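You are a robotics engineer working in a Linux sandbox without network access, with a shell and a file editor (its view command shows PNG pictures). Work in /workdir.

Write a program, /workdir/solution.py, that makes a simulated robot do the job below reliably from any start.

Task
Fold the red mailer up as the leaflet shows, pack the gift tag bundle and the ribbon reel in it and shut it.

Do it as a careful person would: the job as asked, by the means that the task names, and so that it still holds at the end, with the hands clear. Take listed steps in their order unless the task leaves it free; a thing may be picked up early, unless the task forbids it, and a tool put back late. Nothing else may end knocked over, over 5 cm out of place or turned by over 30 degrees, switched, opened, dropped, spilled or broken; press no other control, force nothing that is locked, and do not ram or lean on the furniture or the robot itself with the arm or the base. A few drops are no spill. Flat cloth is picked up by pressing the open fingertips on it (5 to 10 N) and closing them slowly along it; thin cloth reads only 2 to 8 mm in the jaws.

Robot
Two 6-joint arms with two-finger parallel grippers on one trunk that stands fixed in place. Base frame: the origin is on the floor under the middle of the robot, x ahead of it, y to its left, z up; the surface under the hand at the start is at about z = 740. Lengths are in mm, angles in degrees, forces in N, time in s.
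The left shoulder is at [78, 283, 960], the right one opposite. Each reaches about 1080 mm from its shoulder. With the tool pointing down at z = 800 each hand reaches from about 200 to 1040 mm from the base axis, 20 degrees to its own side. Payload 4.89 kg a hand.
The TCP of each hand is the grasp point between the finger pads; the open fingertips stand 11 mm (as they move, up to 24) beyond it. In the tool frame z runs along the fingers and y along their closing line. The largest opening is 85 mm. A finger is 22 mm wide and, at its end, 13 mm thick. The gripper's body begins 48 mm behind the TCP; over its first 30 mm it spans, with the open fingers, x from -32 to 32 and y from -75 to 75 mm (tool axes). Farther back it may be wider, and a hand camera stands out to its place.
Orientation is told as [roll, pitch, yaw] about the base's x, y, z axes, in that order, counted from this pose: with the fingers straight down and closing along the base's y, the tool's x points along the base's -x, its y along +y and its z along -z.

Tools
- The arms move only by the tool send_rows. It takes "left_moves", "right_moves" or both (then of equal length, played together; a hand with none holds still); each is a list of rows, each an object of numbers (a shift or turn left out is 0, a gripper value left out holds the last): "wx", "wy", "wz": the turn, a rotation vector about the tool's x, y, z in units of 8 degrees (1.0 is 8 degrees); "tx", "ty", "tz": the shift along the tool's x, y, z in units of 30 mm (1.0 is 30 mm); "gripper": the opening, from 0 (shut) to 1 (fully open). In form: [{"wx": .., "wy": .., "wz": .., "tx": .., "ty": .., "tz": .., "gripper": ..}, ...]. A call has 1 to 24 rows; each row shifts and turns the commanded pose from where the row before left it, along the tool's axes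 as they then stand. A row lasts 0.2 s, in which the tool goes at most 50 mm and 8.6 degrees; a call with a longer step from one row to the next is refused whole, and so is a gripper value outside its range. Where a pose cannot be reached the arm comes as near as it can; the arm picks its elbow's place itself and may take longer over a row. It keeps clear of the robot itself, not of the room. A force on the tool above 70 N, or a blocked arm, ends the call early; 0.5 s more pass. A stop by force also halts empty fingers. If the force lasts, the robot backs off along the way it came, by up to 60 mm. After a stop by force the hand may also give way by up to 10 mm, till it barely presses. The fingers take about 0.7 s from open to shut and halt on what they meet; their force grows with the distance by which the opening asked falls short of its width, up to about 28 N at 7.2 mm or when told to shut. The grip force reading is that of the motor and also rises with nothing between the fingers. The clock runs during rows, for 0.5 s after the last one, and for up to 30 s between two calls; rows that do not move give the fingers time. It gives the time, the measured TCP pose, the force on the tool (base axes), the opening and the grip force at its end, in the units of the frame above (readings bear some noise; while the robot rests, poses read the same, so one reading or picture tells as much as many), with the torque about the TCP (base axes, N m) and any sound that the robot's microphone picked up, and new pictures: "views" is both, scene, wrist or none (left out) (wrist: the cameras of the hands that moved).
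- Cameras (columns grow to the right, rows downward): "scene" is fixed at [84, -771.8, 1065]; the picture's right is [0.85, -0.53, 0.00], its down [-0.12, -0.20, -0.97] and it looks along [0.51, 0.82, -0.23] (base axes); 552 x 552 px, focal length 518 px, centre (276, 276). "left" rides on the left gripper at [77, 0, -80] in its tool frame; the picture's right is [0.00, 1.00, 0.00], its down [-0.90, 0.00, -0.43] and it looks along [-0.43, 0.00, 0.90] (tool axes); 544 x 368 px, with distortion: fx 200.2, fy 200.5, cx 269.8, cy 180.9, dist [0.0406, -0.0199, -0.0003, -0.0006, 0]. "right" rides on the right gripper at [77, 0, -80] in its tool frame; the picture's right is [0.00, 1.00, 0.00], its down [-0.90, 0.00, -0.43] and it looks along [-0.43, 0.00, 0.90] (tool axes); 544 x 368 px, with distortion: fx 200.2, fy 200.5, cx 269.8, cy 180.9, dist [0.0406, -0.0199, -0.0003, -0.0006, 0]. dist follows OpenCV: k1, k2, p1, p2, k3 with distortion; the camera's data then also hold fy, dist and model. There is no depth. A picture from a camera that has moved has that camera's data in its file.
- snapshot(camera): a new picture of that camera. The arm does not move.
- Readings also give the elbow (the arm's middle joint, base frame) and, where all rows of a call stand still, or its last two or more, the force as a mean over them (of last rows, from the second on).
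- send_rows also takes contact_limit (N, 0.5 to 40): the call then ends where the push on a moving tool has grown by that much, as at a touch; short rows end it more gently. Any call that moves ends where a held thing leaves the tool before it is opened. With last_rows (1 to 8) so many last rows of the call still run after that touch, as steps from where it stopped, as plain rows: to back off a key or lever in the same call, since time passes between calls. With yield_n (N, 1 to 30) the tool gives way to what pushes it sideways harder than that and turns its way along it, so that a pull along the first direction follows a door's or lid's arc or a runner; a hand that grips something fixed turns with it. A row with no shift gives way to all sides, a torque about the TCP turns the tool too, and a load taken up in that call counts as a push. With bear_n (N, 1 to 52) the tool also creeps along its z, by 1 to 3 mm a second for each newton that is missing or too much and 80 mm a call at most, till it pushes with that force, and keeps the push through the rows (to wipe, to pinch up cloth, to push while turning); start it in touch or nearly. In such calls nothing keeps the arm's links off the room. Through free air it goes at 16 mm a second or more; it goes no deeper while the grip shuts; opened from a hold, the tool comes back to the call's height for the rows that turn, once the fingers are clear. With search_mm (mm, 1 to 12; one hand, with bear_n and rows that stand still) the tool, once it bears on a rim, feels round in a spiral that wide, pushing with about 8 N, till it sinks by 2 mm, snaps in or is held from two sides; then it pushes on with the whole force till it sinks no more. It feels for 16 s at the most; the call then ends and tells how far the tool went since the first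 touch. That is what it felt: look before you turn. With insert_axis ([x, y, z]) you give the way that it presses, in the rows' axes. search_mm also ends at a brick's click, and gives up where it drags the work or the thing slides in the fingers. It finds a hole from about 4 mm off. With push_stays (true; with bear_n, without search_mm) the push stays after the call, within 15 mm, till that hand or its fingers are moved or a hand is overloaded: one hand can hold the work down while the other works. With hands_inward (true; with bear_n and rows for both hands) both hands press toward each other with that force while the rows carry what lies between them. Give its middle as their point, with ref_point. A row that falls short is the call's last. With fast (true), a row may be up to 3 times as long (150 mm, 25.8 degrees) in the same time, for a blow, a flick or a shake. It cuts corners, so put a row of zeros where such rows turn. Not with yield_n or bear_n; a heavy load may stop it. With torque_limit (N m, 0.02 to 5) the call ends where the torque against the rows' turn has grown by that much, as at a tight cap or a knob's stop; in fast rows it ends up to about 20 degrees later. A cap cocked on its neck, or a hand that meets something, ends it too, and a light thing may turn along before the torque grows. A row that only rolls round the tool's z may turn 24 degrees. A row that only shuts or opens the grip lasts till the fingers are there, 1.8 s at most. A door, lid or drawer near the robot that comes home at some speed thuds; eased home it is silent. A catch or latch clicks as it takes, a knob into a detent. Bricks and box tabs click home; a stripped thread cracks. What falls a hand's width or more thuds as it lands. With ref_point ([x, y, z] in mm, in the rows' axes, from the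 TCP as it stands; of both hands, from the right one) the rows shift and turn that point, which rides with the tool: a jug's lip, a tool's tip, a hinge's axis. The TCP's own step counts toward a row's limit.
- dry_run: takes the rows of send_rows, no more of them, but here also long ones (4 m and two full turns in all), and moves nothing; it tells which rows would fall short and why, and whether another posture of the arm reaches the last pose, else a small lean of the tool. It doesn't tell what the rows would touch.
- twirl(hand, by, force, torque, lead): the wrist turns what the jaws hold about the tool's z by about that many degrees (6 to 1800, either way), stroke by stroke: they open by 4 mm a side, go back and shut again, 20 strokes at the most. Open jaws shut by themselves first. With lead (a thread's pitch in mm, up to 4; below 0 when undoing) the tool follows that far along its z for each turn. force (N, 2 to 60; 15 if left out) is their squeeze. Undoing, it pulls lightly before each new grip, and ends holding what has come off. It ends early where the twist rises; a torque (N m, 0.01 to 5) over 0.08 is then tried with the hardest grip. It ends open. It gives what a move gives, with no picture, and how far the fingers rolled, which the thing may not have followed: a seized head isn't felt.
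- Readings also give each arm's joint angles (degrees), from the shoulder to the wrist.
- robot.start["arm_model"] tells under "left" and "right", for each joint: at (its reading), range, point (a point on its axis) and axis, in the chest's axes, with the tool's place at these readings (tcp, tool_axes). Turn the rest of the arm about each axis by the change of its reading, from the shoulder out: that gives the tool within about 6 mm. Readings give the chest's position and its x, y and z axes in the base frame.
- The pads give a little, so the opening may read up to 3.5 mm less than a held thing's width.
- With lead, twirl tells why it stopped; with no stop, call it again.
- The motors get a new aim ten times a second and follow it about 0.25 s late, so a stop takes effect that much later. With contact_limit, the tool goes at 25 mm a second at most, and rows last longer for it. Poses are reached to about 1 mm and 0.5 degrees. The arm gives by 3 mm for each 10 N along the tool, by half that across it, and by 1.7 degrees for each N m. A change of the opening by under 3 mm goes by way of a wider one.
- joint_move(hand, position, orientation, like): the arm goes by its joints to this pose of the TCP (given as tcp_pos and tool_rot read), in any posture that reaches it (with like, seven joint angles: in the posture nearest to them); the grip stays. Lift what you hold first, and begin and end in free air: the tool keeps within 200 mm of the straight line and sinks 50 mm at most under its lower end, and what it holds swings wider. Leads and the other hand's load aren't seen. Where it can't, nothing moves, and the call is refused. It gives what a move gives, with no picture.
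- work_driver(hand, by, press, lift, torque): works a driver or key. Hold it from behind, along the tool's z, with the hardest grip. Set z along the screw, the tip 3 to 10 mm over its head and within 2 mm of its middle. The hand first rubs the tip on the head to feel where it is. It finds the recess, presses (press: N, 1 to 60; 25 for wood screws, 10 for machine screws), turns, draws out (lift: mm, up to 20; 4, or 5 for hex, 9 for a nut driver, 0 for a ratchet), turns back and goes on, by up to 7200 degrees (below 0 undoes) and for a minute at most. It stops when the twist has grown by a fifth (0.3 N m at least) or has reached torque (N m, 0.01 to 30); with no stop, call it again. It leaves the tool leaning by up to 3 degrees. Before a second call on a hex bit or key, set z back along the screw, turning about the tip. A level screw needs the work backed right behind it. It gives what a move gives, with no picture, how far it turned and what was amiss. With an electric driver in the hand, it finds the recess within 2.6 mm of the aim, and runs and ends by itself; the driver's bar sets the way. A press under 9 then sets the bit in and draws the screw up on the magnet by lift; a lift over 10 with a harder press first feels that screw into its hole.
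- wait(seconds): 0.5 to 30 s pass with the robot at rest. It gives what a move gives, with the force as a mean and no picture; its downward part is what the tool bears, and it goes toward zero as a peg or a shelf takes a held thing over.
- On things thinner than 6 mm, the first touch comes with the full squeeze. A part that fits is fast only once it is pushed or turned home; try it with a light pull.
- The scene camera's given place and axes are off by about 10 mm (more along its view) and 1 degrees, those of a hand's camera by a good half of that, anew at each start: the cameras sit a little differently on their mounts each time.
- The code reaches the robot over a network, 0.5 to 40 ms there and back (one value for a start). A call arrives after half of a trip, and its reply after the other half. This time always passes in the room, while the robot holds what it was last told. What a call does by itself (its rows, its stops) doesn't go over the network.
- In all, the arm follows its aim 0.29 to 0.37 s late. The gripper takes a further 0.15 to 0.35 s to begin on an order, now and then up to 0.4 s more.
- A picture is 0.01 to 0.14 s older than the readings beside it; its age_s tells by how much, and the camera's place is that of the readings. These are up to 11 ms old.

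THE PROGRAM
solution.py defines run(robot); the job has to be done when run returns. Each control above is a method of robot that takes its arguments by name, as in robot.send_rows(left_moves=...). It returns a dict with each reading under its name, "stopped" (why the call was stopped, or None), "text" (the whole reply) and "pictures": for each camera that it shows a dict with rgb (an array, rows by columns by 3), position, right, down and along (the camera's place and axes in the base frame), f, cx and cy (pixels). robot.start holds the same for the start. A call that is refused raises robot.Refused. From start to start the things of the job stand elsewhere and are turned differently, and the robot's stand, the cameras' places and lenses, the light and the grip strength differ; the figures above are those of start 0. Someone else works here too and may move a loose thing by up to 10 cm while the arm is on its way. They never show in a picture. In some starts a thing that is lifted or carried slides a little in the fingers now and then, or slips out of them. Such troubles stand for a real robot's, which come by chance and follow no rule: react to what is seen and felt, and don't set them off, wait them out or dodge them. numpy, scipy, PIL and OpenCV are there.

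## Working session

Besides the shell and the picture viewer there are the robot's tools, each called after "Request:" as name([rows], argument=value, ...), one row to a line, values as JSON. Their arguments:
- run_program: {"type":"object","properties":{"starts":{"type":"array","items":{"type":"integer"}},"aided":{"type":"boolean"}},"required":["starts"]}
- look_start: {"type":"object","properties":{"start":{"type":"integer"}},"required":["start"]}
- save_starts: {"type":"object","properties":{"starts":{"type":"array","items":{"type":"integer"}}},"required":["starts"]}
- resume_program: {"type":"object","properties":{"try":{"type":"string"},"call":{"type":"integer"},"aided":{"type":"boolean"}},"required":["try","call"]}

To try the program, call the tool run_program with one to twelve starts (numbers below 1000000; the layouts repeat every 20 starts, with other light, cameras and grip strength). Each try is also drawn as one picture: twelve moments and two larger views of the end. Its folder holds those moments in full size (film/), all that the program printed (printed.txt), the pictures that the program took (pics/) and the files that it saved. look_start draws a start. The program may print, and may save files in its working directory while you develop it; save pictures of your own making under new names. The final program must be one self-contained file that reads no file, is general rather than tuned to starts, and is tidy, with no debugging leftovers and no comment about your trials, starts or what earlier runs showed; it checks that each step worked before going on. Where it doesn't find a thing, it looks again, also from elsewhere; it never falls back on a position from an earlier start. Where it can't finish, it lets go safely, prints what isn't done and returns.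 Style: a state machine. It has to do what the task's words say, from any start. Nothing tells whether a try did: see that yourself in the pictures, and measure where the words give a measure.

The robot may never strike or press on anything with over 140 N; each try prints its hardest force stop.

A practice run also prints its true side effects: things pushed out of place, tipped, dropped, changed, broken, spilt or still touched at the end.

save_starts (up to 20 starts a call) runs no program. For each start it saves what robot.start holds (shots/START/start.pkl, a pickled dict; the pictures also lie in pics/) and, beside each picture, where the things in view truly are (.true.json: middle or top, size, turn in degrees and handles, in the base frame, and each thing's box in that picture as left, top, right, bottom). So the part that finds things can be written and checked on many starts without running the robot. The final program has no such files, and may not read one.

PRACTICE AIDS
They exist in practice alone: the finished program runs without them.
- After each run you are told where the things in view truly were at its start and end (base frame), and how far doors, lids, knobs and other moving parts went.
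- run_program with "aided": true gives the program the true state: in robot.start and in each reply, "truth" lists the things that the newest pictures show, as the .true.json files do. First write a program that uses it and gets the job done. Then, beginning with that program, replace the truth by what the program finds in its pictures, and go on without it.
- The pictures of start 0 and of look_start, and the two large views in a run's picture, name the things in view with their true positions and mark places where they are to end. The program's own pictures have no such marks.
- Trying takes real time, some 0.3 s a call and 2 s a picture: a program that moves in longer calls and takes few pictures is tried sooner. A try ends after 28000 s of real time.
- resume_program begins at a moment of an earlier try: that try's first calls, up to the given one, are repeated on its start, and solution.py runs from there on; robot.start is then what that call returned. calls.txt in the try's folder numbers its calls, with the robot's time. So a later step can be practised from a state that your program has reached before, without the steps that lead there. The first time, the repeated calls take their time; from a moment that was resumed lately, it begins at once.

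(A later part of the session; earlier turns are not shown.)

```bash
cd /workdir && cat src/b_vision.py
```

```text
# ------------------------------------------------------------------------------------------------ seeing
MAX_SLANT = 1.65  # squared tangent of the widest angle at which the lens model is trusted
MAT = vec(150, 175, 135)


def balanced(rgb):
    """The picture with its brightness and colour cast set so that the green mat has the colour MAT."""
    rgb = np.asarray(rgb, np.float32)
    green = 2 * rgb[..., 1] / (rgb[..., 0] + rgb[..., 2] + 1)
    mat = rgb[(green > 1.07) & (green < 1.25) & (rgb.min(-1) > 70)]
    return rgb * (MAT / np.median(mat, 0)).astype(np.float32) if len(mat) > 3000 else rgb


class View:
    """A hand camera's picture. `mount` (3 shifts in mm, 3 turns in degrees) corrects the camera's given pose."""

    def __init__(self, hand, picture, mount):
        self.hand, self.picture = hand, picture
        self.rgb = balanced(picture["rgb"])
        self.signs = signs(self.rgb[::2, ::2])
        self.remount(mount)

    def remount(self, mount):
        u, _, vt = np.linalg.svd(np.array([self.picture[key] for key in ("right", "down", "along")], float).T)
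        self.position = vec(*self.picture["position"]) + u @ vt @ mount[:3]
        self.axes = u @ vt @ cv2.Rodrigues(np.radians(mount[3:]))[0]

    def project(self, points):
        """Pixels of base-frame points, and whether each is in the picture."""
        c = self.picture
        local = (np.asarray(points, float) - self.position) @ self.axes
        depth = np.maximum(local[..., 2], 1)
        x, y = local[..., 0] / depth, local[..., 1] / depth
        slant = x * x + y * y
        k1, k2, p1, p2, k3 = c.get("dist", np.zeros(5))
        r2 = np.minimum(slant, 2.2)
        radial = 1 + r2 * (k1 + r2 * (k2 + r2 * k3))
        u = c["f"] * (x * radial + 2 * p1 * x * y + p2 * (r2 + 2 * x * x)) + c["cx"]
        v = c.get("fy", c["f"]) * (y * radial + p1 * (r2 + 2 * y * y) + 2 * p2 * x * y) + c["cy"]
        rows, columns = self.rgb.shape[:2]
        seen = (slant < MAX_SLANT) & (u > 1) & (u < columns - 2) & (v > 1) & (v < rows - 2)
        return np.stack([u, v], -1), seen

    def colours(self, pixels):
        return np.stack([map_coordinates(self.rgb[..., i], [pixels[..., 1], pixels[..., 0]], order=1, mode="nearest")
                         for i in range(3)], -1)

    def colours_at(self, points):
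        pixels, seen = self.project(points)
        return self.colours(pixels), seen


def redness(rgb):
    return (rgb[..., 0] - rgb[..., 1]) / (rgb[..., 0] + rgb[..., 1] + 20)


def hue(rgb, red, blue, least=40):
    """Where red and blue, as shares of green, lie within the given bounds and green is at least `least`."""
    r, g, b = np.moveaxis(rgb, -1, 0)
    return (g > least) & (r > red[0] * g) & (r < red[1] * g) & (b > blue[0] * g) & (b < blue[1] * g)


def is_red(rgb):
    return (redness(rgb) > 0.26) & (rgb[..., 2] < 1.1 * rgb[..., 1] + 8)


def is_mat(rgb):
    return hue(rgb, (0.78, 0.92), (0.68, 0.86), 85)


def is_white(rgb):
    r, g, b = np.moveaxis(rgb, -1, 0)
    return hue(rgb, (0.8, 1.1), (0.75, 1.1), 130) & (r + b > 1.74 * g) & (b < 1.15 * r)


def is_kraft(rgb):
    return hue(rgb, (1.08, 1.5), (0.42, 0.72), 60)


def is_band(rgb):
    return hue(rgb, (0.3, 0.76), (0.45, 0.82))


def verdicts(rgb, test):
    """1 where the colour passes the test, -1 where it does not, and 0 where it is dark grey, as the fingers are."""
    return np.where(test(rgb), 1, -1 * ((rgb.max(-1) > 90) | is_red(rgb))).astype(np.float32)


def signs(rgb):
    return np.where(is_red(rgb), 1, np.where(is_mat(rgb), -1, -0.5 * is_white(rgb)))


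class Ground:
    """A level grid, on which pictures from several places are laid together."""

    def __init__(self, middle, reach, cell, z):
        self.corner, self.cell = vec(*middle) - reach, cell
        xs, ys = (np.arange(low, high, cell) for low, high in zip(self.corner, vec(*middle) + reach))
        self.points = np.stack([*np.meshgrid(xs, ys, indexing="ij"), np.full((len(xs), len(ys)), z)], -1)

    def votes(self, views, test):
        """Each view's verdicts on the cells that it sees steeply enough to be free of glare."""
        votes = []
        for view in views:
            rgb, seen = view.colours_at(self.points)
            ray = view.position - self.points
            votes.append(verdicts(rgb, test) * (seen & (ray[..., 2] > 0.6 * np.linalg.norm(ray, axis=-1))))
        return np.array(votes)

    def evidence(self, views, test):
        votes = self.votes(views, test)
        return votes.sum(0) / np.maximum(np.abs(votes).sum(0), 1)

    def mask(self, outlines):
        mask = np.zeros(self.points.shape[:2], np.uint8)
        for outline in outlines:
            cells = (outline[:, :2] - self.corner)[:, ::-1] / self.cell
            cv2.fillPoly(mask, [np.round(cells * 8).astype(np.int32)], 1, shift=3)
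        return mask

    def depth(self, mask):
        """How far each cell lies inside the mask, in mm."""
        return np.minimum(cv2.distanceTransform(mask.astype(np.uint8), cv2.DIST_L2, 5), 1e3) * self.cell


def find_shape(views, ground, parts, yaws, rim):
    """Where a flat shape best covers its colours. `parts`: colour test -> outlines; `rim`: their borders' width.

    Returns a score, which is 1 for a perfect match, and the shape's frame."""
    reach = max(np.linalg.norm(outline[:, :2], axis=1).max() for part in parts.values() for outline in part) + rim
    stencil = Ground((0, 0), (np.ceil(reach / ground.cell) + 1e-3) * ground.cell, ground.cell, 0)
    stencil.corner = np.round(stencil.corner / ground.cell) * ground.cell
    layers = {test: cv2.GaussianBlur(ground.evidence(views, test), (0, 0), 0.7) for test in parts}
    best = (-1, None)
    for yaw in yaws:
        score = 0
        for test, outlines in parts.items():
            shape = stencil.mask([outline @ turn("z", yaw).T for outline in outlines]) > 0
            inner, outer = shape & (stencil.depth(shape) <= rim), ~shape & (stencil.depth(~shape) <= rim)
            kernel = (shape / shape.sum() + inner / inner.sum() - 2 * outer / outer.sum()) / 4 / len(parts)
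            score += cv2.filter2D(layers[test], -1, kernel.astype(np.float32), borderType=cv2.BORDER_CONSTANT)
        cell = np.unravel_index(score.argmax(), score.shape)
        if score[cell] > best[0]:
            best = (score[cell], Mailer(*ground.points[cell][:2], TABLE_Z, yaw))
    return best


def polygon(*corners):
    return np.array([(x, y, 0.0) for x, y in corners])


# hold: where along its length (Y) it is taken; lean: how far the hand then leans toward the robot;
# least: the lowest score of its parts that counts as a find.
Item = namedtuple("Item", "title width length height hold lean least parts")
ITEMS = {
    "reel": Item("ribbon reel", 52, 52, 18, 0, 12, 0.6,
                 {is_white: [polygon(*((26 * cos(a), 26 * sin(a)) for a in range(0, 360, 15)))]}),
    "bundle": Item("gift tag bundle", 44, 80, 16, -18, 0, 0.4,
                   {is_band: [polygon((-22, -26), (22, -26), (22, 10), (-22, 10))],
                    is_kraft: [polygon((-22, -40), (22, -40), (22, -26), (-22, -26)),
                               polygon((-22, 10), (22, 10), (22, 30), (12, 40), (-12, 40), (-22, 30))]}),
}
WHOLE_TABLE = (620, 0), vec(440, 640)


def find_blank(views):
    """The flat blank's rough pose, or None."""
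    parts = {is_red: list(Mailer(0, 0, 0, 0).outlines().values())}
    score, blank = find_shape(views, Ground(*WHOLE_TABLE, 4, TABLE_Z), parts, range(-180, 180, 4), 16)
    return blank if score > 0.5 else None


def find_item(views, name, area=WHOLE_TABLE, cell=3.0):
    """The frame of an item that lies flat, with its Y along the item and away from the robot, or None."""
    item = ITEMS[name]
    yaws = [FACING] if item.width == item.length else np.arange(-180, 180, 3 * cell)
    score, frame = find_shape(views, Ground(*area, cell, TABLE_Z + item.height), item.parts, yaws, 9)
    return frame.but({"yaw": FACING + wrap(2 * (frame["yaw"] - FACING)) / 2}) if score > item.least else None


def footprint(name, frame):
    x, y = ITEMS[name].width / 2, ITEMS[name].length / 2
    return frame.to_world(polygon((-x, -y), (x, -y), (x, y), (-x, y)))


def front_line(ground, mask):
    """The two ends of the longest straight piece of the mask's border toward the robot, or None."""
    columns = np.flatnonzero(mask.sum(0) > 3)
    if len(columns) < 25:
        return None
    x, y, _ = ground.points[mask.argmax(0)[columns], columns].T
    offsets = x - np.linspace(-0.4, 0.4, 81)[:, None] * y
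    fellows = (np.abs(offsets[:, :, None] - offsets[:, None]) < ground.cell).reshape(-1, len(x))
    on_line = np.flatnonzero(fellows[fellows.sum(1).argmax()])
    on_line = max(np.split(on_line, np.flatnonzero(np.diff(y[on_line]) > 90) + 1), key=len)
    ends = y[on_line][[0, -1]]
    return polygon(*zip(np.polyval(np.polyfit(y[on_line], x[on_line], 1), ends) - ground.cell / 2, ends))


class Table:
    """The green mat: how much room each place on it has, its front edge, and the foot of the leaflet."""

    def __init__(self, views, things):
        self.ground = ground = Ground(*WHOLE_TABLE, 4, TABLE_Z)
        x, y, _ = np.moveaxis(ground.points, -1, 0)
        mat = ground.depth((ground.votes(views, is_mat) > 0).any(0)) > 6
        middle = np.flatnonzero(mat.any(0) & (np.abs(y[0]) < 350))
        if not len(middle):
            raise Trouble("the mat was not found")
        self.edge = float(np.percentile(x[mat.argmax(0)[middle], 0], 25)) - 6
        loose = (ground.depth(ground.mask(things) == 0) < 25) & (x > self.edge)
        self.room = ground.depth(mat | loose)
        white = (ground.evidence(views, is_white) > 0) & ~mat
        self.foot = front_line(ground, white & (x > self.edge + 200) & (x < self.edge + 600) & (np.abs(y) < 440))
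        self.back = self.edge + 500 if self.foot is None else self.foot[:, 0].min()

    def snag(self, mailer):
        """A frame on the leaflet's foot where that stands on the mailer or touches it, or None."""
        if self.foot is None:
            return None
        line = np.linspace(*self.foot, 100)
        gaps = self.ground.depth(self.ground.mask(mailer.outlines().values()) == 0)
        near = gaps[tuple(np.round((line[:, :2] - self.ground.corner) / self.ground.cell).astype(int).T)] < 7
        x, y, _ = self.foot[0] - self.foot[1]
        return Mailer(*line[near].mean(0)[:2], TABLE_Z, np.degrees(np.arctan2(y, x))) if near.any() else None


def edge_table():
    """Points along the panels' outlines in the flat blank: panel name, point and outward normal of each."""
    names, points, normals = [], [], []
    for name, (_, _, _, outline) in PANELS.items():
        corners = np.array([(x, y, CARD / 2) for x, y in outline])
        sense = np.sign(cv2.contourArea(corners[:, :2].astype(np.float32), oriented=True))
        for a, b in zip(corners, np.roll(corners, -1, 0)):
            length = np.linalg.norm(b - a)
            count = int(length / 4)
            for along in (np.arange(count) + 0.5) / max(count, 1):
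                point = a + (b - a) * along
                if not (abs(point[0]) > EDGE_X - 1 and abs(point[1]) < 12):
                    names.append(name)
                    points.append(point)
                    normals.append(sense * np.cross(b - a, (0, 0, 1)) / length)
    return np.array(names), np.array(points), np.array(normals)


EDGE_PANELS, EDGE_POINTS, EDGE_NORMALS = edge_table()
EDGES_OF = {name: np.flatnonzero(EDGE_PANELS == name) for name in PANELS}


def edges(mailer):
    """The outline points in the base frame, with their outward normals and their panels' normals."""
    points, outward, faces = np.empty((3, *EDGE_POINTS.shape))
    for name, (R, t) in mailer.frames().items():
        own = EDGES_OF[name]
        points[own], outward[own], faces[own] = EDGE_POINTS[own] @ R.T + t, EDGE_NORMALS[own] @ R.T, R[:, 2]
    return points, outward, faces


DENSE_OUTLINES = {name: np.concatenate([np.linspace(a, b, int(np.linalg.norm(b - a) / 40) + 1, endpoint=False)
                                        for a, b in zip(outline, np.roll(outline, -1, 0))])
                  for name, outline in Mailer(0, 0, 0, 0).outlines().items()}
OUTLINE_ENDS = np.cumsum([len(outline) for outline in DENSE_OUTLINES.values()])[:-1]


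def silhouettes(views, mailer, shrink=1):
    """The mailer's mask in each view, `shrink` times smaller than the picture."""
    points = np.concatenate([DENSE_OUTLINES[name] @ R.T + t for name, (R, t) in mailer.frames().items()])
    for view in views:
        mask = np.zeros(view.rgb[::shrink, ::shrink].shape[:2], np.uint8)
        pixels = np.round(np.clip(view.project(points)[0], -2000, 2000) * 8 / shrink).astype(np.int32)
        for outline in np.split(pixels, OUTLINE_ENDS):
            cv2.fillPoly(mask, [outline], 1, shift=3)
        yield mask


def covered(views, mailer):
    """For each pixel that the mailer would cover: 1 if it is red, -1 if it is mat, and less for other colours."""
    return np.concatenate([view.signs[mask > 0] for view, mask in zip(views, silhouettes(views, mailer, 2))])


def red_share(views, mailer):
    inside = covered(views, mailer)
    return (inside == 1).sum() / ((np.abs(inside) == 1).sum() + 100)


def stray_share(views, mailer):
    """How much of the red on and around the mailer lies outside its silhouette."""
    near = stray = 0
    for view, mask in zip(views, silhouettes(views, mailer, 2)):
        gaps = cv2.distanceTransform(1 - mask, cv2.DIST_L2, 3)[view.signs == 1]
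        near, stray = near + (gaps < 20).sum(), stray + ((gaps > 2) & (gaps < 20)).sum()
    return stray / max(near, 1)


def search_mailer(views, mailer, creases=()):
    """Looks for a pose, and angles of `creases`, that explain the red in the pictures clearly better than `mailer`."""
    area = np.abs(covered(views, mailer)).sum()

    def best_of(first, others, margin=0.0):
        candidates = [first, *others]
        scores = [covered(views, candidate).sum() for candidate in candidates]
        return candidates[np.argmax(scores)] if max(scores) > scores[0] + margin * area else first

    def refolded(best):
        for name in list(creases) * 2:
            best = best_of(best, [best.but({name: angle}) for angle in range(0, 97, 6)], 0.007)
        return best

    shifts = range(-100, 101, 50)
    moved = best_of(mailer, [mailer.but({"x": mailer["x"] + x, "y": mailer["y"] + y}) for x in shifts for y in shifts])
    for size in (24, 24, 24, 12, 12, 12, 6, 6, 6, 3, 3):
        for key, step in (("x", size), ("y", size), ("yaw", size / 2)):
            moved = best_of(moved, [moved.but({key: moved[key] + way * step}) for way in (-1, 1)])
    return best_of(refolded(mailer), [refolded(moved)], 0.06)


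Match = namedtuple("Match", "index lift pixel normal")


def match_edges(view, mailer, reach):
    """Pairs points of the mailer's silhouette with the red border seen within `reach` pixels of each."""
    points, outward, faces = edges(mailer)
    lift = np.sign(((view.position - points) * faces).sum(1))[:, None] * CARD / 2
    points = points + lift * faces
    pixel, seen = view.project(points)
    tangent = view.project(points + np.cross(faces, outward))[0] - pixel
    normal = tangent[:, ::-1] * (1, -1) / (np.linalg.norm(tangent, axis=1)[:, None] + 1e-9)
    normal *= np.sign(((view.project(points + outward)[0] - pixel) * normal).sum(1))[:, None]
    mask, = silhouettes([view], mailer)

    def covered(offset):
        return map_coordinates(mask, (pixel + offset * normal).T[::-1], order=0, mode="nearest") > 0

    index = np.flatnonzero(seen & covered(-3) & ~covered(2) & ~covered(4))
    steps = np.arange(-reach - 3, reach + 3.1, 0.5)
    rgb = view.colours(pixel[index, None] + steps[:, None] * normal[index, None])
    red, each = rgb[..., 0] - rgb[..., 1], np.arange(len(index))
    drop = (red[:, 4:-8] - red[:, 8:-4]) * (is_red(rgb[:, :-12]) & (redness(rgb[:, 12:]) < 0.1))
    at = (drop * (1 - 0.4 * np.abs(steps[6:-6]) / reach)).argmax(1) + 6
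    inside, outside = red[each, at - 6], red[each, at + 6]
    share = sum(red[each, at + k] - outside for k in range(-5, 6)) / np.maximum(inside - outside, 1)
    found = pixel[index] + (steps[at] + (share - 5.5) / 2)[:, None] * normal[index]
    good = (drop[each, at - 6] > 15) & (rgb[each, at + 6, 1] > 1.25 * rgb[each, at - 6, 1] + 8)
    return Match(index[good], lift[index[good]], found[good], normal[index[good]])


def fit_mailer(views, mailer, spread, mounts=None, reaches=(14, 10, 7, 5, 4, 3, 3)):
    """Fits the values named in `spread` (name -> how far it may be off) to the pictures, and `mounts` if given.

    Returns the fitted mailer and the number of edge points that agree with it."""
    keys, hands = list(spread), list(mounts or ())
    start = np.concatenate([[mailer[key] for key in keys], *(mounts[hand] for hand in hands)])
    prior = 1 / np.concatenate([list(spread.values()), [6, 6, 6, 0.7, 0.7, 0.7] * len(hands)])

    def apply(values):
        for hand, mount in zip(hands, values[len(keys):].reshape(-1, 6)):
            mounts[hand] = mount.copy()
        for view in views if hands else ():
            view.remount(mounts[view.hand])
        return mailer.but(dict(zip(keys, values)))

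    def errors(values):
        points, _, faces = edges(apply(values))
        return np.concatenate([((view.project(points[m.index] + m.lift * faces[m.index])[0] - m.pixel) * m.normal).sum(1)
                               for view, m in zip(views, matches)])

    values = start.copy()
    for reach in reaches:
        matches = [match_edges(view, apply(values), reach) for view in views]
        error = errors(values)
        slope = np.stack([(errors(values + 0.01 * unit) - error) / 0.01 for unit in np.eye(len(values))], 1)
        step = np.zeros(len(values))
        for _ in range(8):
            weight = 1 / (1 + ((error + slope @ step) / (reach / 4)) ** 2)
            step = -np.linalg.solve(slope.T @ (slope * weight[:, None]) + np.diag(prior ** 2),
                                    slope.T @ (error * weight) + prior ** 2 * (values - start))
        values = values + step
    agreeing = int((np.abs(errors(values)) < 1.2).sum())
    return apply(values), agreeing
```

```bash
cd /workdir && sed -n 1,430p src/d_job.py
```

```text
# ------------------------------------------------------------------------------------------------ getting about
WALL = LID_Y - WALL_Y
HIGHEST = TABLE_Z + 245  # fingertips at this height pass over the mailer however it is folded


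def heading(hand, degrees):
    """A heading that is given for the right side, mirrored for the left."""
    return degrees if hand == "right" else 180 - degrees


def twist(pose):
    """The heading of the hand's camera in the base frame, 0 to 360: the wrist cannot pass through 0."""
    quaternion = Rotation.from_matrix(pose.axes @ DOWN).as_quat()
    return (np.degrees(2 * np.arctan2(quaternion[2], quaternion[3])) + 180) % 360


def halfway(a, b):
    upright = turn("z", (twist(a) + twist(b)) / 2 + 180) @ DOWN
    half = Rotation.from_matrix(a.axes.T @ b.axes).as_rotvec() / 2
    axes = upright if abs(twist(a) - twist(b)) > 120 else a.axes @ cv2.Rodrigues(half)[0]
    return Pose((a.position + b.position) / 2, axes, b.opening)


def reach(hand, points):
    """How far places on the table are from the axis of a hand's arm."""
    return np.linalg.norm(points[..., :2] - (60, -420 * SIDE[hand]), axis=-1)


def distance(a, b):
    return np.linalg.norm(a.origin - b.origin)


class Workplace:
    """What is known about the table and the things on it, and the ways to look at them and move among them."""

    def __init__(self, robot):
        self.arms = Arms(robot)
        self.mounts = {hand: np.zeros(6) for hand in HANDS}
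        self.mailer = self.table = None
        self.items = dict.fromkeys(ITEMS)  # name -> the frame in which it lies, or None while that is not known
        self.packed = set()
        self.doubted = []  # the creases that may have changed since they were last seen

    def at(self, point, **options):
        return hand_pose(self.mailer, point, **options)

    def work_spot(self):
        return bench(np.clip(self.table.back - 295, self.table.edge + 50, self.table.edge + 120), 0)

    def ceiling(self):
        return max(outline[:, 2].max() for outline in self.mailer.outlines().values()) + 35

    def travel(self, goals, ceiling=None):
        """Leads each hand through the free air above the mailer to its goal, or along its list of them."""
        paths, ceiling = {}, ceiling or self.ceiling()
        for hand, goal in goals.items():
            self.arms.ease_off(hand)
            goal = [goal] if isinstance(goal, Pose) else goal
            up, over = (raised(pose, max(0, ceiling - tip_of(pose)[2])) for pose in (self.arms.aim[hand], goal[0]))
            paths[hand] = [up, halfway(up, over), over, *goal]
        self.arms.go(paths, hold=2)
        for hand in goals:
            self.arms.sync(hand)

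    def stand_aside(self, hand):
        self.travel({hand: hand_pose(self.work_spot(), (330 * SIDE[hand], 0, 180), opening=WIDEST)})

    def views(self, hands=HANDS):
        return [View(hand, self.arms.picture(hand), self.mounts[hand]) for hand in hands]

    def overview(self, places=((490, 190), (620, 170))):
        """Pictures of the whole table from high up."""
        views = []
        for x, y in places:
            self.travel({hand: hand_pose(bench(x, 0), (y * s, 0, 330), lean=8, toward=90, opening=WIDEST)
                         for hand, s in SIDE.items()}, HIGHEST)
            views += self.views()
        return views

    def locate(self, views, creases=()):
        """Brings the mailer's pose and the angles of `creases` up to date; returns how far it had moved."""
        found = search_mailer(views, self.mailer, creases)
        found = fit_mailer(views, found, {"x": 8, "y": 8, "yaw": 3, **dict.fromkeys(creases, 15)})[0]
        if red_share(views, found) < 0.8 or stray_share(views, found) > 0.2:
            raise Trouble("the mailer does not look as it should")
        moved, self.mailer = distance(found, self.mailer) + 1.5 * abs(wrap(found["yaw"] - self.mailer["yaw"])), found
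        return moved

    def confirm(self, creases=()):
        """Makes sure, from where the hands are, that the mailer is still about where they are heading."""
        if self.locate(self.views(), creases) > 22:
            raise Trouble("the mailer has been moved")

    def approach(self, hand, pose, back):
        """Brings a hand to a pose on the mailer, with a last look from `back` mm short of it."""
        before = self.mailer
        self.travel({hand: backed(pose, back)})
        self.confirm()
        pose = Pose(self.mailer.to_world(before.to_local(pose.position)), self.mailer.axes @ before.axes.T @ pose.axes, pose.opening)
        self.arms.go({hand: [backed(pose, back), pose]}, step=20, hold=2)

    def expect(self, angles):
        self.mailer = self.mailer.but(angles)
        self.doubted += [name for name in angles if name not in self.doubted]

    def inspect(self):
        """Looks at the mailer from two opposite corners and measures the creases that are in doubt."""
        frame, height = bench(*self.mailer.origin[:2]), max(130, self.ceiling() - TABLE_Z)
        self.travel({hand: hand_pose(frame, (x, y, height), way, 10, way, WIDEST)
                     for hand, x, y, way in (("left", -120, 90, 155), ("right", 125, 0, -50))})
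        self.locate(self.views(), self.doubted)
        self.doubted = []

    def survey(self):
        """Finds the flat blank, calibrates the cameras on it, and maps the table."""
        wide = self.overview()
        blank = find_blank(wide) or find_blank(wide + self.overview(((420, 330), (680, 330))))
        if not blank:
            raise Trouble("the flat mailer was not found")
        frame, close = bench(*blank.to_world((0, 50, 0))[:2]), []
        for x, y, camera, lean in ((125, -10, -90, 10), (110, -20, -10, 0)):
            self.arms.go({hand: hand_pose(frame, (x * s, y, 160), heading(hand, camera), lean, 90, WIDEST)
                          for hand, s in SIDE.items()}, hold=2)
            close += self.views()
        mounts = {hand: np.zeros(6) for hand in HANDS}
        blank, agreeing = fit_mailer(wide + close, blank, {"x": 20, "y": 20, "yaw": 5}, mounts, (20, 14, 10, 7, 5, 4, 3, 3))
        if min(red_share([view], blank) for view in close) < 0.8 or agreeing < 1200:
            raise Trouble("the mailer did not lie still")
        self.mounts, self.mailer = mounts, blank
        self.map_table(wide)

    def map_table(self, views):
        self.items = {name: find_item(views, name) or self.items[name] for name in ITEMS}
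        footprints = [footprint(name, frame) for name, frame in self.items.items() if frame]
        self.table = Table(views, [*self.mailer.outlines().values(), *footprints])

    def look_around(self, places=((490, 190), (620, 170))):
        """Finds the mailer and the items anew."""
        views = self.overview(places)
        try:
            self.locate(views, self.doubted)
        except Trouble:
            self.expect({name: self.mailer[name] for name in ("lid", "flap", "back", "front", "left wing", "right wing")})
            self.locate(views, self.doubted)
        for name in ITEMS.keys() - self.packed:
            self.items[name] = find_item(views, name) or self.items[name]

    def seek(self, name):
        for places in (((490, 190), (620, 170)), ((420, 330), (680, 330)), ((430, 110), (560, 420))):
            self.look_around(places)
            if self.items[name]:
                return
        raise Trouble(f"the {ITEMS[name].title} was not found")

    def let_go(self, hand, opening=35, back=50):
        self.arms.grip(hand, opening)
        self.arms.go({hand: backed(self.arms.aim[hand], back)})

    def withdraw(self):
        """Lets go of whatever is held, setting an item down first, and lifts both hands clear."""
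        arms = self.arms
        for hand in HANDS:
            arms.sync(hand)
            if arms.laden == hand and arms.opening(hand) > arms.aim[hand].opening + 4:
                arms.feel(hand, vec(0, 0, TABLE_Z + 2 - arms.tip(hand)[2]), limit=3, step=4)
            arms.ease_off(hand)
            if arms.opening(hand) > 0.8:
                arms.move({hand: arms.aim[hand]._replace(opening=min(WIDEST, arms.opening(hand) + 16))}, hold=5)
        arms.laden = None
        for hand in HANDS:
            if arms.tip(hand)[2] < HIGHEST - 10:
                clear = backed(arms.aim[hand], 60)
                arms.move({hand: [clear, raised(clear, max(0, HIGHEST - tip_of(clear)[2]))]}, step=25)


# ------------------------------------------------------------------------------------------------ the two items
WORKING_ROOM = polygon((-228, -120), (228, -120), (228, 110), (170, 260), (-130, 260), (-228, 110))
BY_THE_FRONT_WALL = polygon((-175, -115), (175, -115), (175, 0), (-175, 0))  # too near it for the open hand
REEL_PLACE, BUNDLE_PLACE = vec(43, 21), vec(-13, 2)  # in the box, where the lid's wings pass them


def nearer_hand(frame):
    return "left" if frame["y"] > 0 else "right"


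def grasp(frame, name, spare=0):
    """The hand on an item that lies in the middle of `frame`, with its length along Y."""
    item = ITEMS[name]
    pose = hand_pose(frame, (0, item.hold, 4 + PAD_X * sin(item.lean)), lean=item.lean, toward=-90, opening=item.width)
    return pose._replace(opening=item.width + spare)


class Packer(Workplace):
    """Moves the items out of the way, and later into the box."""

    def freed(self):
        """The mailer once it has been drawn out from under the leaflet, if it lies there."""
        foot = self.table.snag(self.mailer)
        if not foot:
            return self.mailer
        depth = max(foot.to_local(outline)[:, 1].max() for outline in self.mailer.outlines().values())
        x, y, _ = self.mailer.origin - (depth + 30) * foot.axes[:, 1]
        return self.mailer.but({"x": x, "y": y})

    def route(self):
        """The mailer's way to the work spot, which keeps it clear of the leaflet."""
        start, goal = self.freed(), self.work_spot()
        route = [start]
        for share in np.linspace(0, 1, 13):
            x, y, _ = start.origin + share * (goal.origin - start.origin)
            stage = start.but({"x": x, "y": y, "yaw": FACING + (1 - share) * wrap(start["yaw"] - FACING)})
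            beyond = max(outline[:, 0].max() for outline in stage.outlines().values()) + 20 - self.table.back
            route.append(stage.but({"x": x - max(0, beyond)}))
        return route

    def clearance(self, to_the_end=True):
        """How far each cell of the table is from the room that the mailer and the fingers need for folding.

        Unless `to_the_end`, only the steps count that get the mailer free of the leaflet."""
        stages = [self.mailer, *(stage.but({"front": 86}) for stage in self.route()[:None if to_the_end else 1])]
        zones = [outline for stage in stages for outline in stage.outlines().values()]
        if to_the_end:
            zones.append(self.work_spot().to_world(WORKING_ROOM))
        if self.snagged():
            zones.append(stages[1].to_world(BY_THE_FRONT_WALL))
        if self.mailer["front"] < 62:
            zones.append(self.mailer.to_world(polygon((-60, -135), (60, -135), (60, 0), (-60, 0))))
        return self.table.ground.depth(self.table.ground.mask(zones) == 0)

    def snagged(self):
        return self.mailer["back"] < 30 and bool(self.table.snag(self.mailer))

    def in_the_way(self, name):
        covered = self.table.ground.mask([footprint(name, self.items[name])]) > 0
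        return self.clearance(not self.snagged())[covered].min(initial=99) < 14

    def parking(self, hand, name):
        """The nearest place on the mat where an item is out of the way and the hand can get at it."""
        ground, radius, clearance = self.table.ground, ITEMS[name].length / 2, self.clearance()
        others = [footprint(other, frame) for other, frame in self.items.items() if frame and other != name]
        x, y, _ = np.moveaxis(ground.points, -1, 0)
        cost = np.linalg.norm(ground.points - self.items[name].origin, axis=-1) + 1e5 * ((x > 850) | (y * SIDE[hand] > 0))
        for room, wanted, weight in ((clearance, radius + 20, 300), (clearance, radius + 28, 20),
                                     (self.table.room, radius, 100), (self.table.room, radius + 40, 4),
                                     (reach(hand, ground.points), 375 if ITEMS[name].lean else 335, 100),
                                     (ground.depth(ground.mask(others) == 0), radius + 60, 30)):
            cost += weight * np.maximum(0, wanted - room)
        return bench(*ground.points[np.unravel_index(cost.argmin(), cost.shape)][:2])

    def clear_away(self, name):
        hand = nearer_hand(self.items[name])
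        spot = self.parking(hand, name)
        self.pick(hand, name)
        self.carry(hand, name, [grasp(spot, name)], self.ceiling())
        self.set_down(hand, name, grasp(spot, name))
        self.items[name] = self.sight(hand, name, spot)

    def sight(self, hand, name, spot):
        """Looks down on an item that should be at `spot`, and returns where it is."""
        self.travel({hand: hand_pose(spot, (0, 50, 110), opening=WIDEST)})
        found = find_item(self.views([hand]), name, (spot.origin[:2], 140), 1.5)
        if not found:
            self.items[name] = None
            raise Trouble(f"the {ITEMS[name].title} is not where it was")
        return found

    def around(self, hand, name):
        """The open hand around an item. Close to the arm's foot, it leans sideways rather than toward that."""
        frame = self.items[name]
        if ITEMS[name].lean and reach(hand, frame.origin) < 375:
            frame = frame.but({"yaw": FACING - 125 * SIDE[hand]})
        return grasp(frame, name, 26)

    def pick(self, hand, name):
        """Takes an item from the table."""
        item, arms = ITEMS[name], self.arms
        self.stand_aside(OTHER[hand])
        self.items[name] = self.sight(hand, name, self.items[name])
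        for _ in range(3):
            pose = self.around(hand, name)
            arms.go({hand: [raised(pose, 90), raised(pose, 32)]}, hold=2)
            found = find_item(self.views([hand]), name, (self.items[name].origin[:2], 70), 1.5)
            settled = found and distance(found, self.items[name]) < 6
            self.items[name] = found or self.sight(hand, name, self.items[name])
            if settled:
                break
        if arms.move({hand: self.around(hand, name)}, step=5, contact_limit=6):
            raise Trouble(f"a finger landed on something beside the {item.title}")
        arms.grip(hand, item.width - 10)
        self.check_hold(hand, name)
        arms.laden, self.items[name] = hand, None

    def carry(self, hand, name, goals, height):
        """Carries the item, with the fingertips at `height`, to over each of the poses `goals`."""
        opening = self.arms.aim[hand].opening
        self.travel({hand: [raised(goal, height - tip_of(goal)[2], opening) for goal in goals]}, height)
        self.check_hold(hand, name)

    def check_hold(self, hand, name):
        if abs(self.arms.opening(hand) - ITEMS[name].width) > 5:
            raise Trouble(f"the {ITEMS[name].title} is not between the fingers")

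    def set_down(self, hand, name, goal):
        """Lowers the item to the pose `goal`, or till it rests, and leaves it there."""
        arms = self.arms
        arms.move({hand: raised(goal, -3, arms.aim[hand].opening)}, step=3, contact_limit=3)
        self.check_hold(hand, name)
        if arms.tip(hand)[2] > tip_of(goal)[2] + 25:
            arms.go({hand: raised(arms.aim[hand], 25)})
            raise Trouble(f"the {ITEMS[name].title} met something on its way down")
        arms.laden = None
        arms.go({hand: arms.aim[hand]._replace(opening=ITEMS[name].width + 6)}, hold=3)
        arms.go({hand: raised(arms.aim[hand], 80)}, step=25)

    def in_box(self, name):
        frame = self.items[name]
        return bool(frame) and all(np.abs(self.mailer.to_local(frame.origin)[:2]) < (SIDE_X - 15, WALL_Y - 10))

    def look_in_box(self, hand, name):
        self.travel({hand: self.at((0, 40, HIGHEST - TABLE_Z), opening=WIDEST)})
        views = self.views()
        self.locate(views)
        self.items[name] = find_item([views[HANDS.index(hand)]], name, (self.mailer.origin[:2], 120), 1.5)
        if not self.in_box(name):
            raise Trouble(f"the {ITEMS[name].title} is not in the box")

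    def push_reel(self):
        """Pushes the reel into the right rear corner, while the right hand keeps the box from sliding along."""
        start = self.mailer.to_local(self.items["reel"].origin)[:2]
        stops = [self.at((SIDE_X + gap, -4, 25), lean=50, toward=0, offset=(0, PAD_Y)) for gap in (75, 2.5)]
        self.travel({"right": stops})
        way = (REEL_PLACE - start) / np.linalg.norm(REEL_PLACE - start)
        behind = ITEMS["reel"].width / 2 + 12 * abs(way[0]) + 6 * abs(way[1])
        first, last = np.clip(start - (behind + 5) * way, (-42, -32), (44, 24)), REEL_PLACE - (behind - 1) * way
        path = [self.at((*point, z), lean=15, toward=np.interp(point[0], (-35, 0), (-55, -110)))
                for point, z in ((first, 30), (first, 7), (last, 7), (last - 7 * way, 7), (last - 7 * way, 90))]
        self.travel({"left": path[0]})
        if self.arms.move({"left": path[1]}, step=5, contact_limit=5):
            raise Trouble("there is no room behind the reel")
        self.arms.go({"left": path[2:]}, step=12)
        self.arms.go({"right": stops[0]})

    def put_in(self, hand, name):
        """Brings an item in over a side wall, ahead of the lid and its wings."""
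        def over(x, y):
            return grasp(Mailer(*self.mailer.to_world((x, y, CARD)), self.mailer["yaw"]), name)

        self.pick(hand, name)
        x, y = (3, REEL_PLACE[1]) if name == "reel" else BUNDLE_PLACE
        self.locate(self.views([OTHER[hand]]))
        self.carry(hand, name, [over(210 * SIDE[hand], -10), over(x, -10), over(x, y)], TABLE_Z + WALL + 22)
        self.locate(self.views())
        self.carry(hand, name, [over(x, y)], TABLE_Z + WALL + 18)
        self.set_down(hand, name, over(x, y))

    def pack(self, name):
        hand = nearer_hand(self.items[name])
        if self.in_box(name):
            self.stand_aside(OTHER[hand])
        else:
            self.put_in(hand, name)
        self.look_in_box(hand, name)
        for _ in range(2):
            if name == "reel" and np.abs(self.mailer.to_local(self.items[name].origin)[:2] - REEL_PLACE).max() > 6:
                self.stand_aside("left")
                self.push_reel()
                self.look_in_box("left", name)
        self.packed.add(name)


# ------------------------------------------------------------------------------------------------ folding
def pushing(frame, y, z):
    """The shut fingers upright, their flat facing the +Y of `frame` and its lower edge at (`y`, `z`)."""
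    return hand_pose(frame, (0, y, z), offset=(-PAD_X, 0))


OVER_THE_TOP = (0, 35), (15, 32), (27, 26), (34, 23)  # the way on which `pushing` folds an upright wall far over


class Folder(Packer):
    """Folds the mailer's creases. Card springs back, so each is folded well past its right angle and held there."""

    def __init__(self, robot):
        super().__init__(robot)
        self.swept, self.locked = set(), set()  # the ears and the side walls that were felt to go home
        self.lid_pressed = False

    def crease(self, x, y, turned):
        """A frame at a point of the flat blank, turned so that the panel to be folded lies along its -Y."""
        return Mailer(*self.mailer.to_world((x, y, 0)), self.mailer["yaw"] + turned)

    def pry(self, hand, frame, length, bite):
        """Lifts the flat panel along the -Y of `frame` by pressing on its edge and swinging that up; tells if it came."""
        arms = self.arms

        def at(radius, angle, floor=0):
            return pushing(frame, -radius * cos(angle), radius * sin(angle) + floor)

        arms.go({hand: at(length + 5, 0, 22)}, hold=1)
        arms.feel(hand, vec(0, 0, -28), step=2)
        floor = frame.to_local(arms.tip(hand))[2] + 0.6
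        if abs(floor) > 5:
            raise Trouble("the table was not felt beside the card")
        for depth in (2, 4, 6):
            arms.go({hand: at(length - depth, 0, floor)}, step=3, hold=2)
            push = -arms.force(hand) @ frame.axes[:, 1]
            if push > 3:
                break
        else:
            raise Trouble("the card's edge was not felt")
        edge = -frame.to_local(arms.tip(hand))[1] - PAD_X + 0.1 * push
        arms.go({hand: at(edge + 4, 0, floor)}, hold=2)
        arms.sync(hand)
        path = [at(edge, 0, floor), *(at(edge - bite, angle, floor) for angle in (0, 0, 0, 3, 8, 14, 20, 27, 34, 40))]
        arms.go({hand: path}, hold=1)
        held = np.linalg.norm(arms.force(hand)) > 1.5
        arms.go({hand: [at(edge + 6, 28), at(edge + 6, 15)]})
        return held

    def raise_panel(self, hand, frame, length, angle, then):
        """Raises a panel that stands at `angle` by its edge, and goes on through the points `then`."""
        if angle < 9 and not any(self.pry(hand, frame, length, bite) for bite in (3, 4.5, 4)):
            raise Trouble("the card's edge keeps slipping off the fingers")
        path = [pushing(frame, -(length - 0.5) * cos(a), max(3, length * sin(a) - 16)) for a in np.linspace(8, 65, 10)]
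        path = [pushing(frame, -length - 5, 3), *path, *(pushing(frame, y, z) for y, z in then)]
        self.arms.go({hand: path}, step=10)

    def pinch(self, hand, pose, back=50):
```

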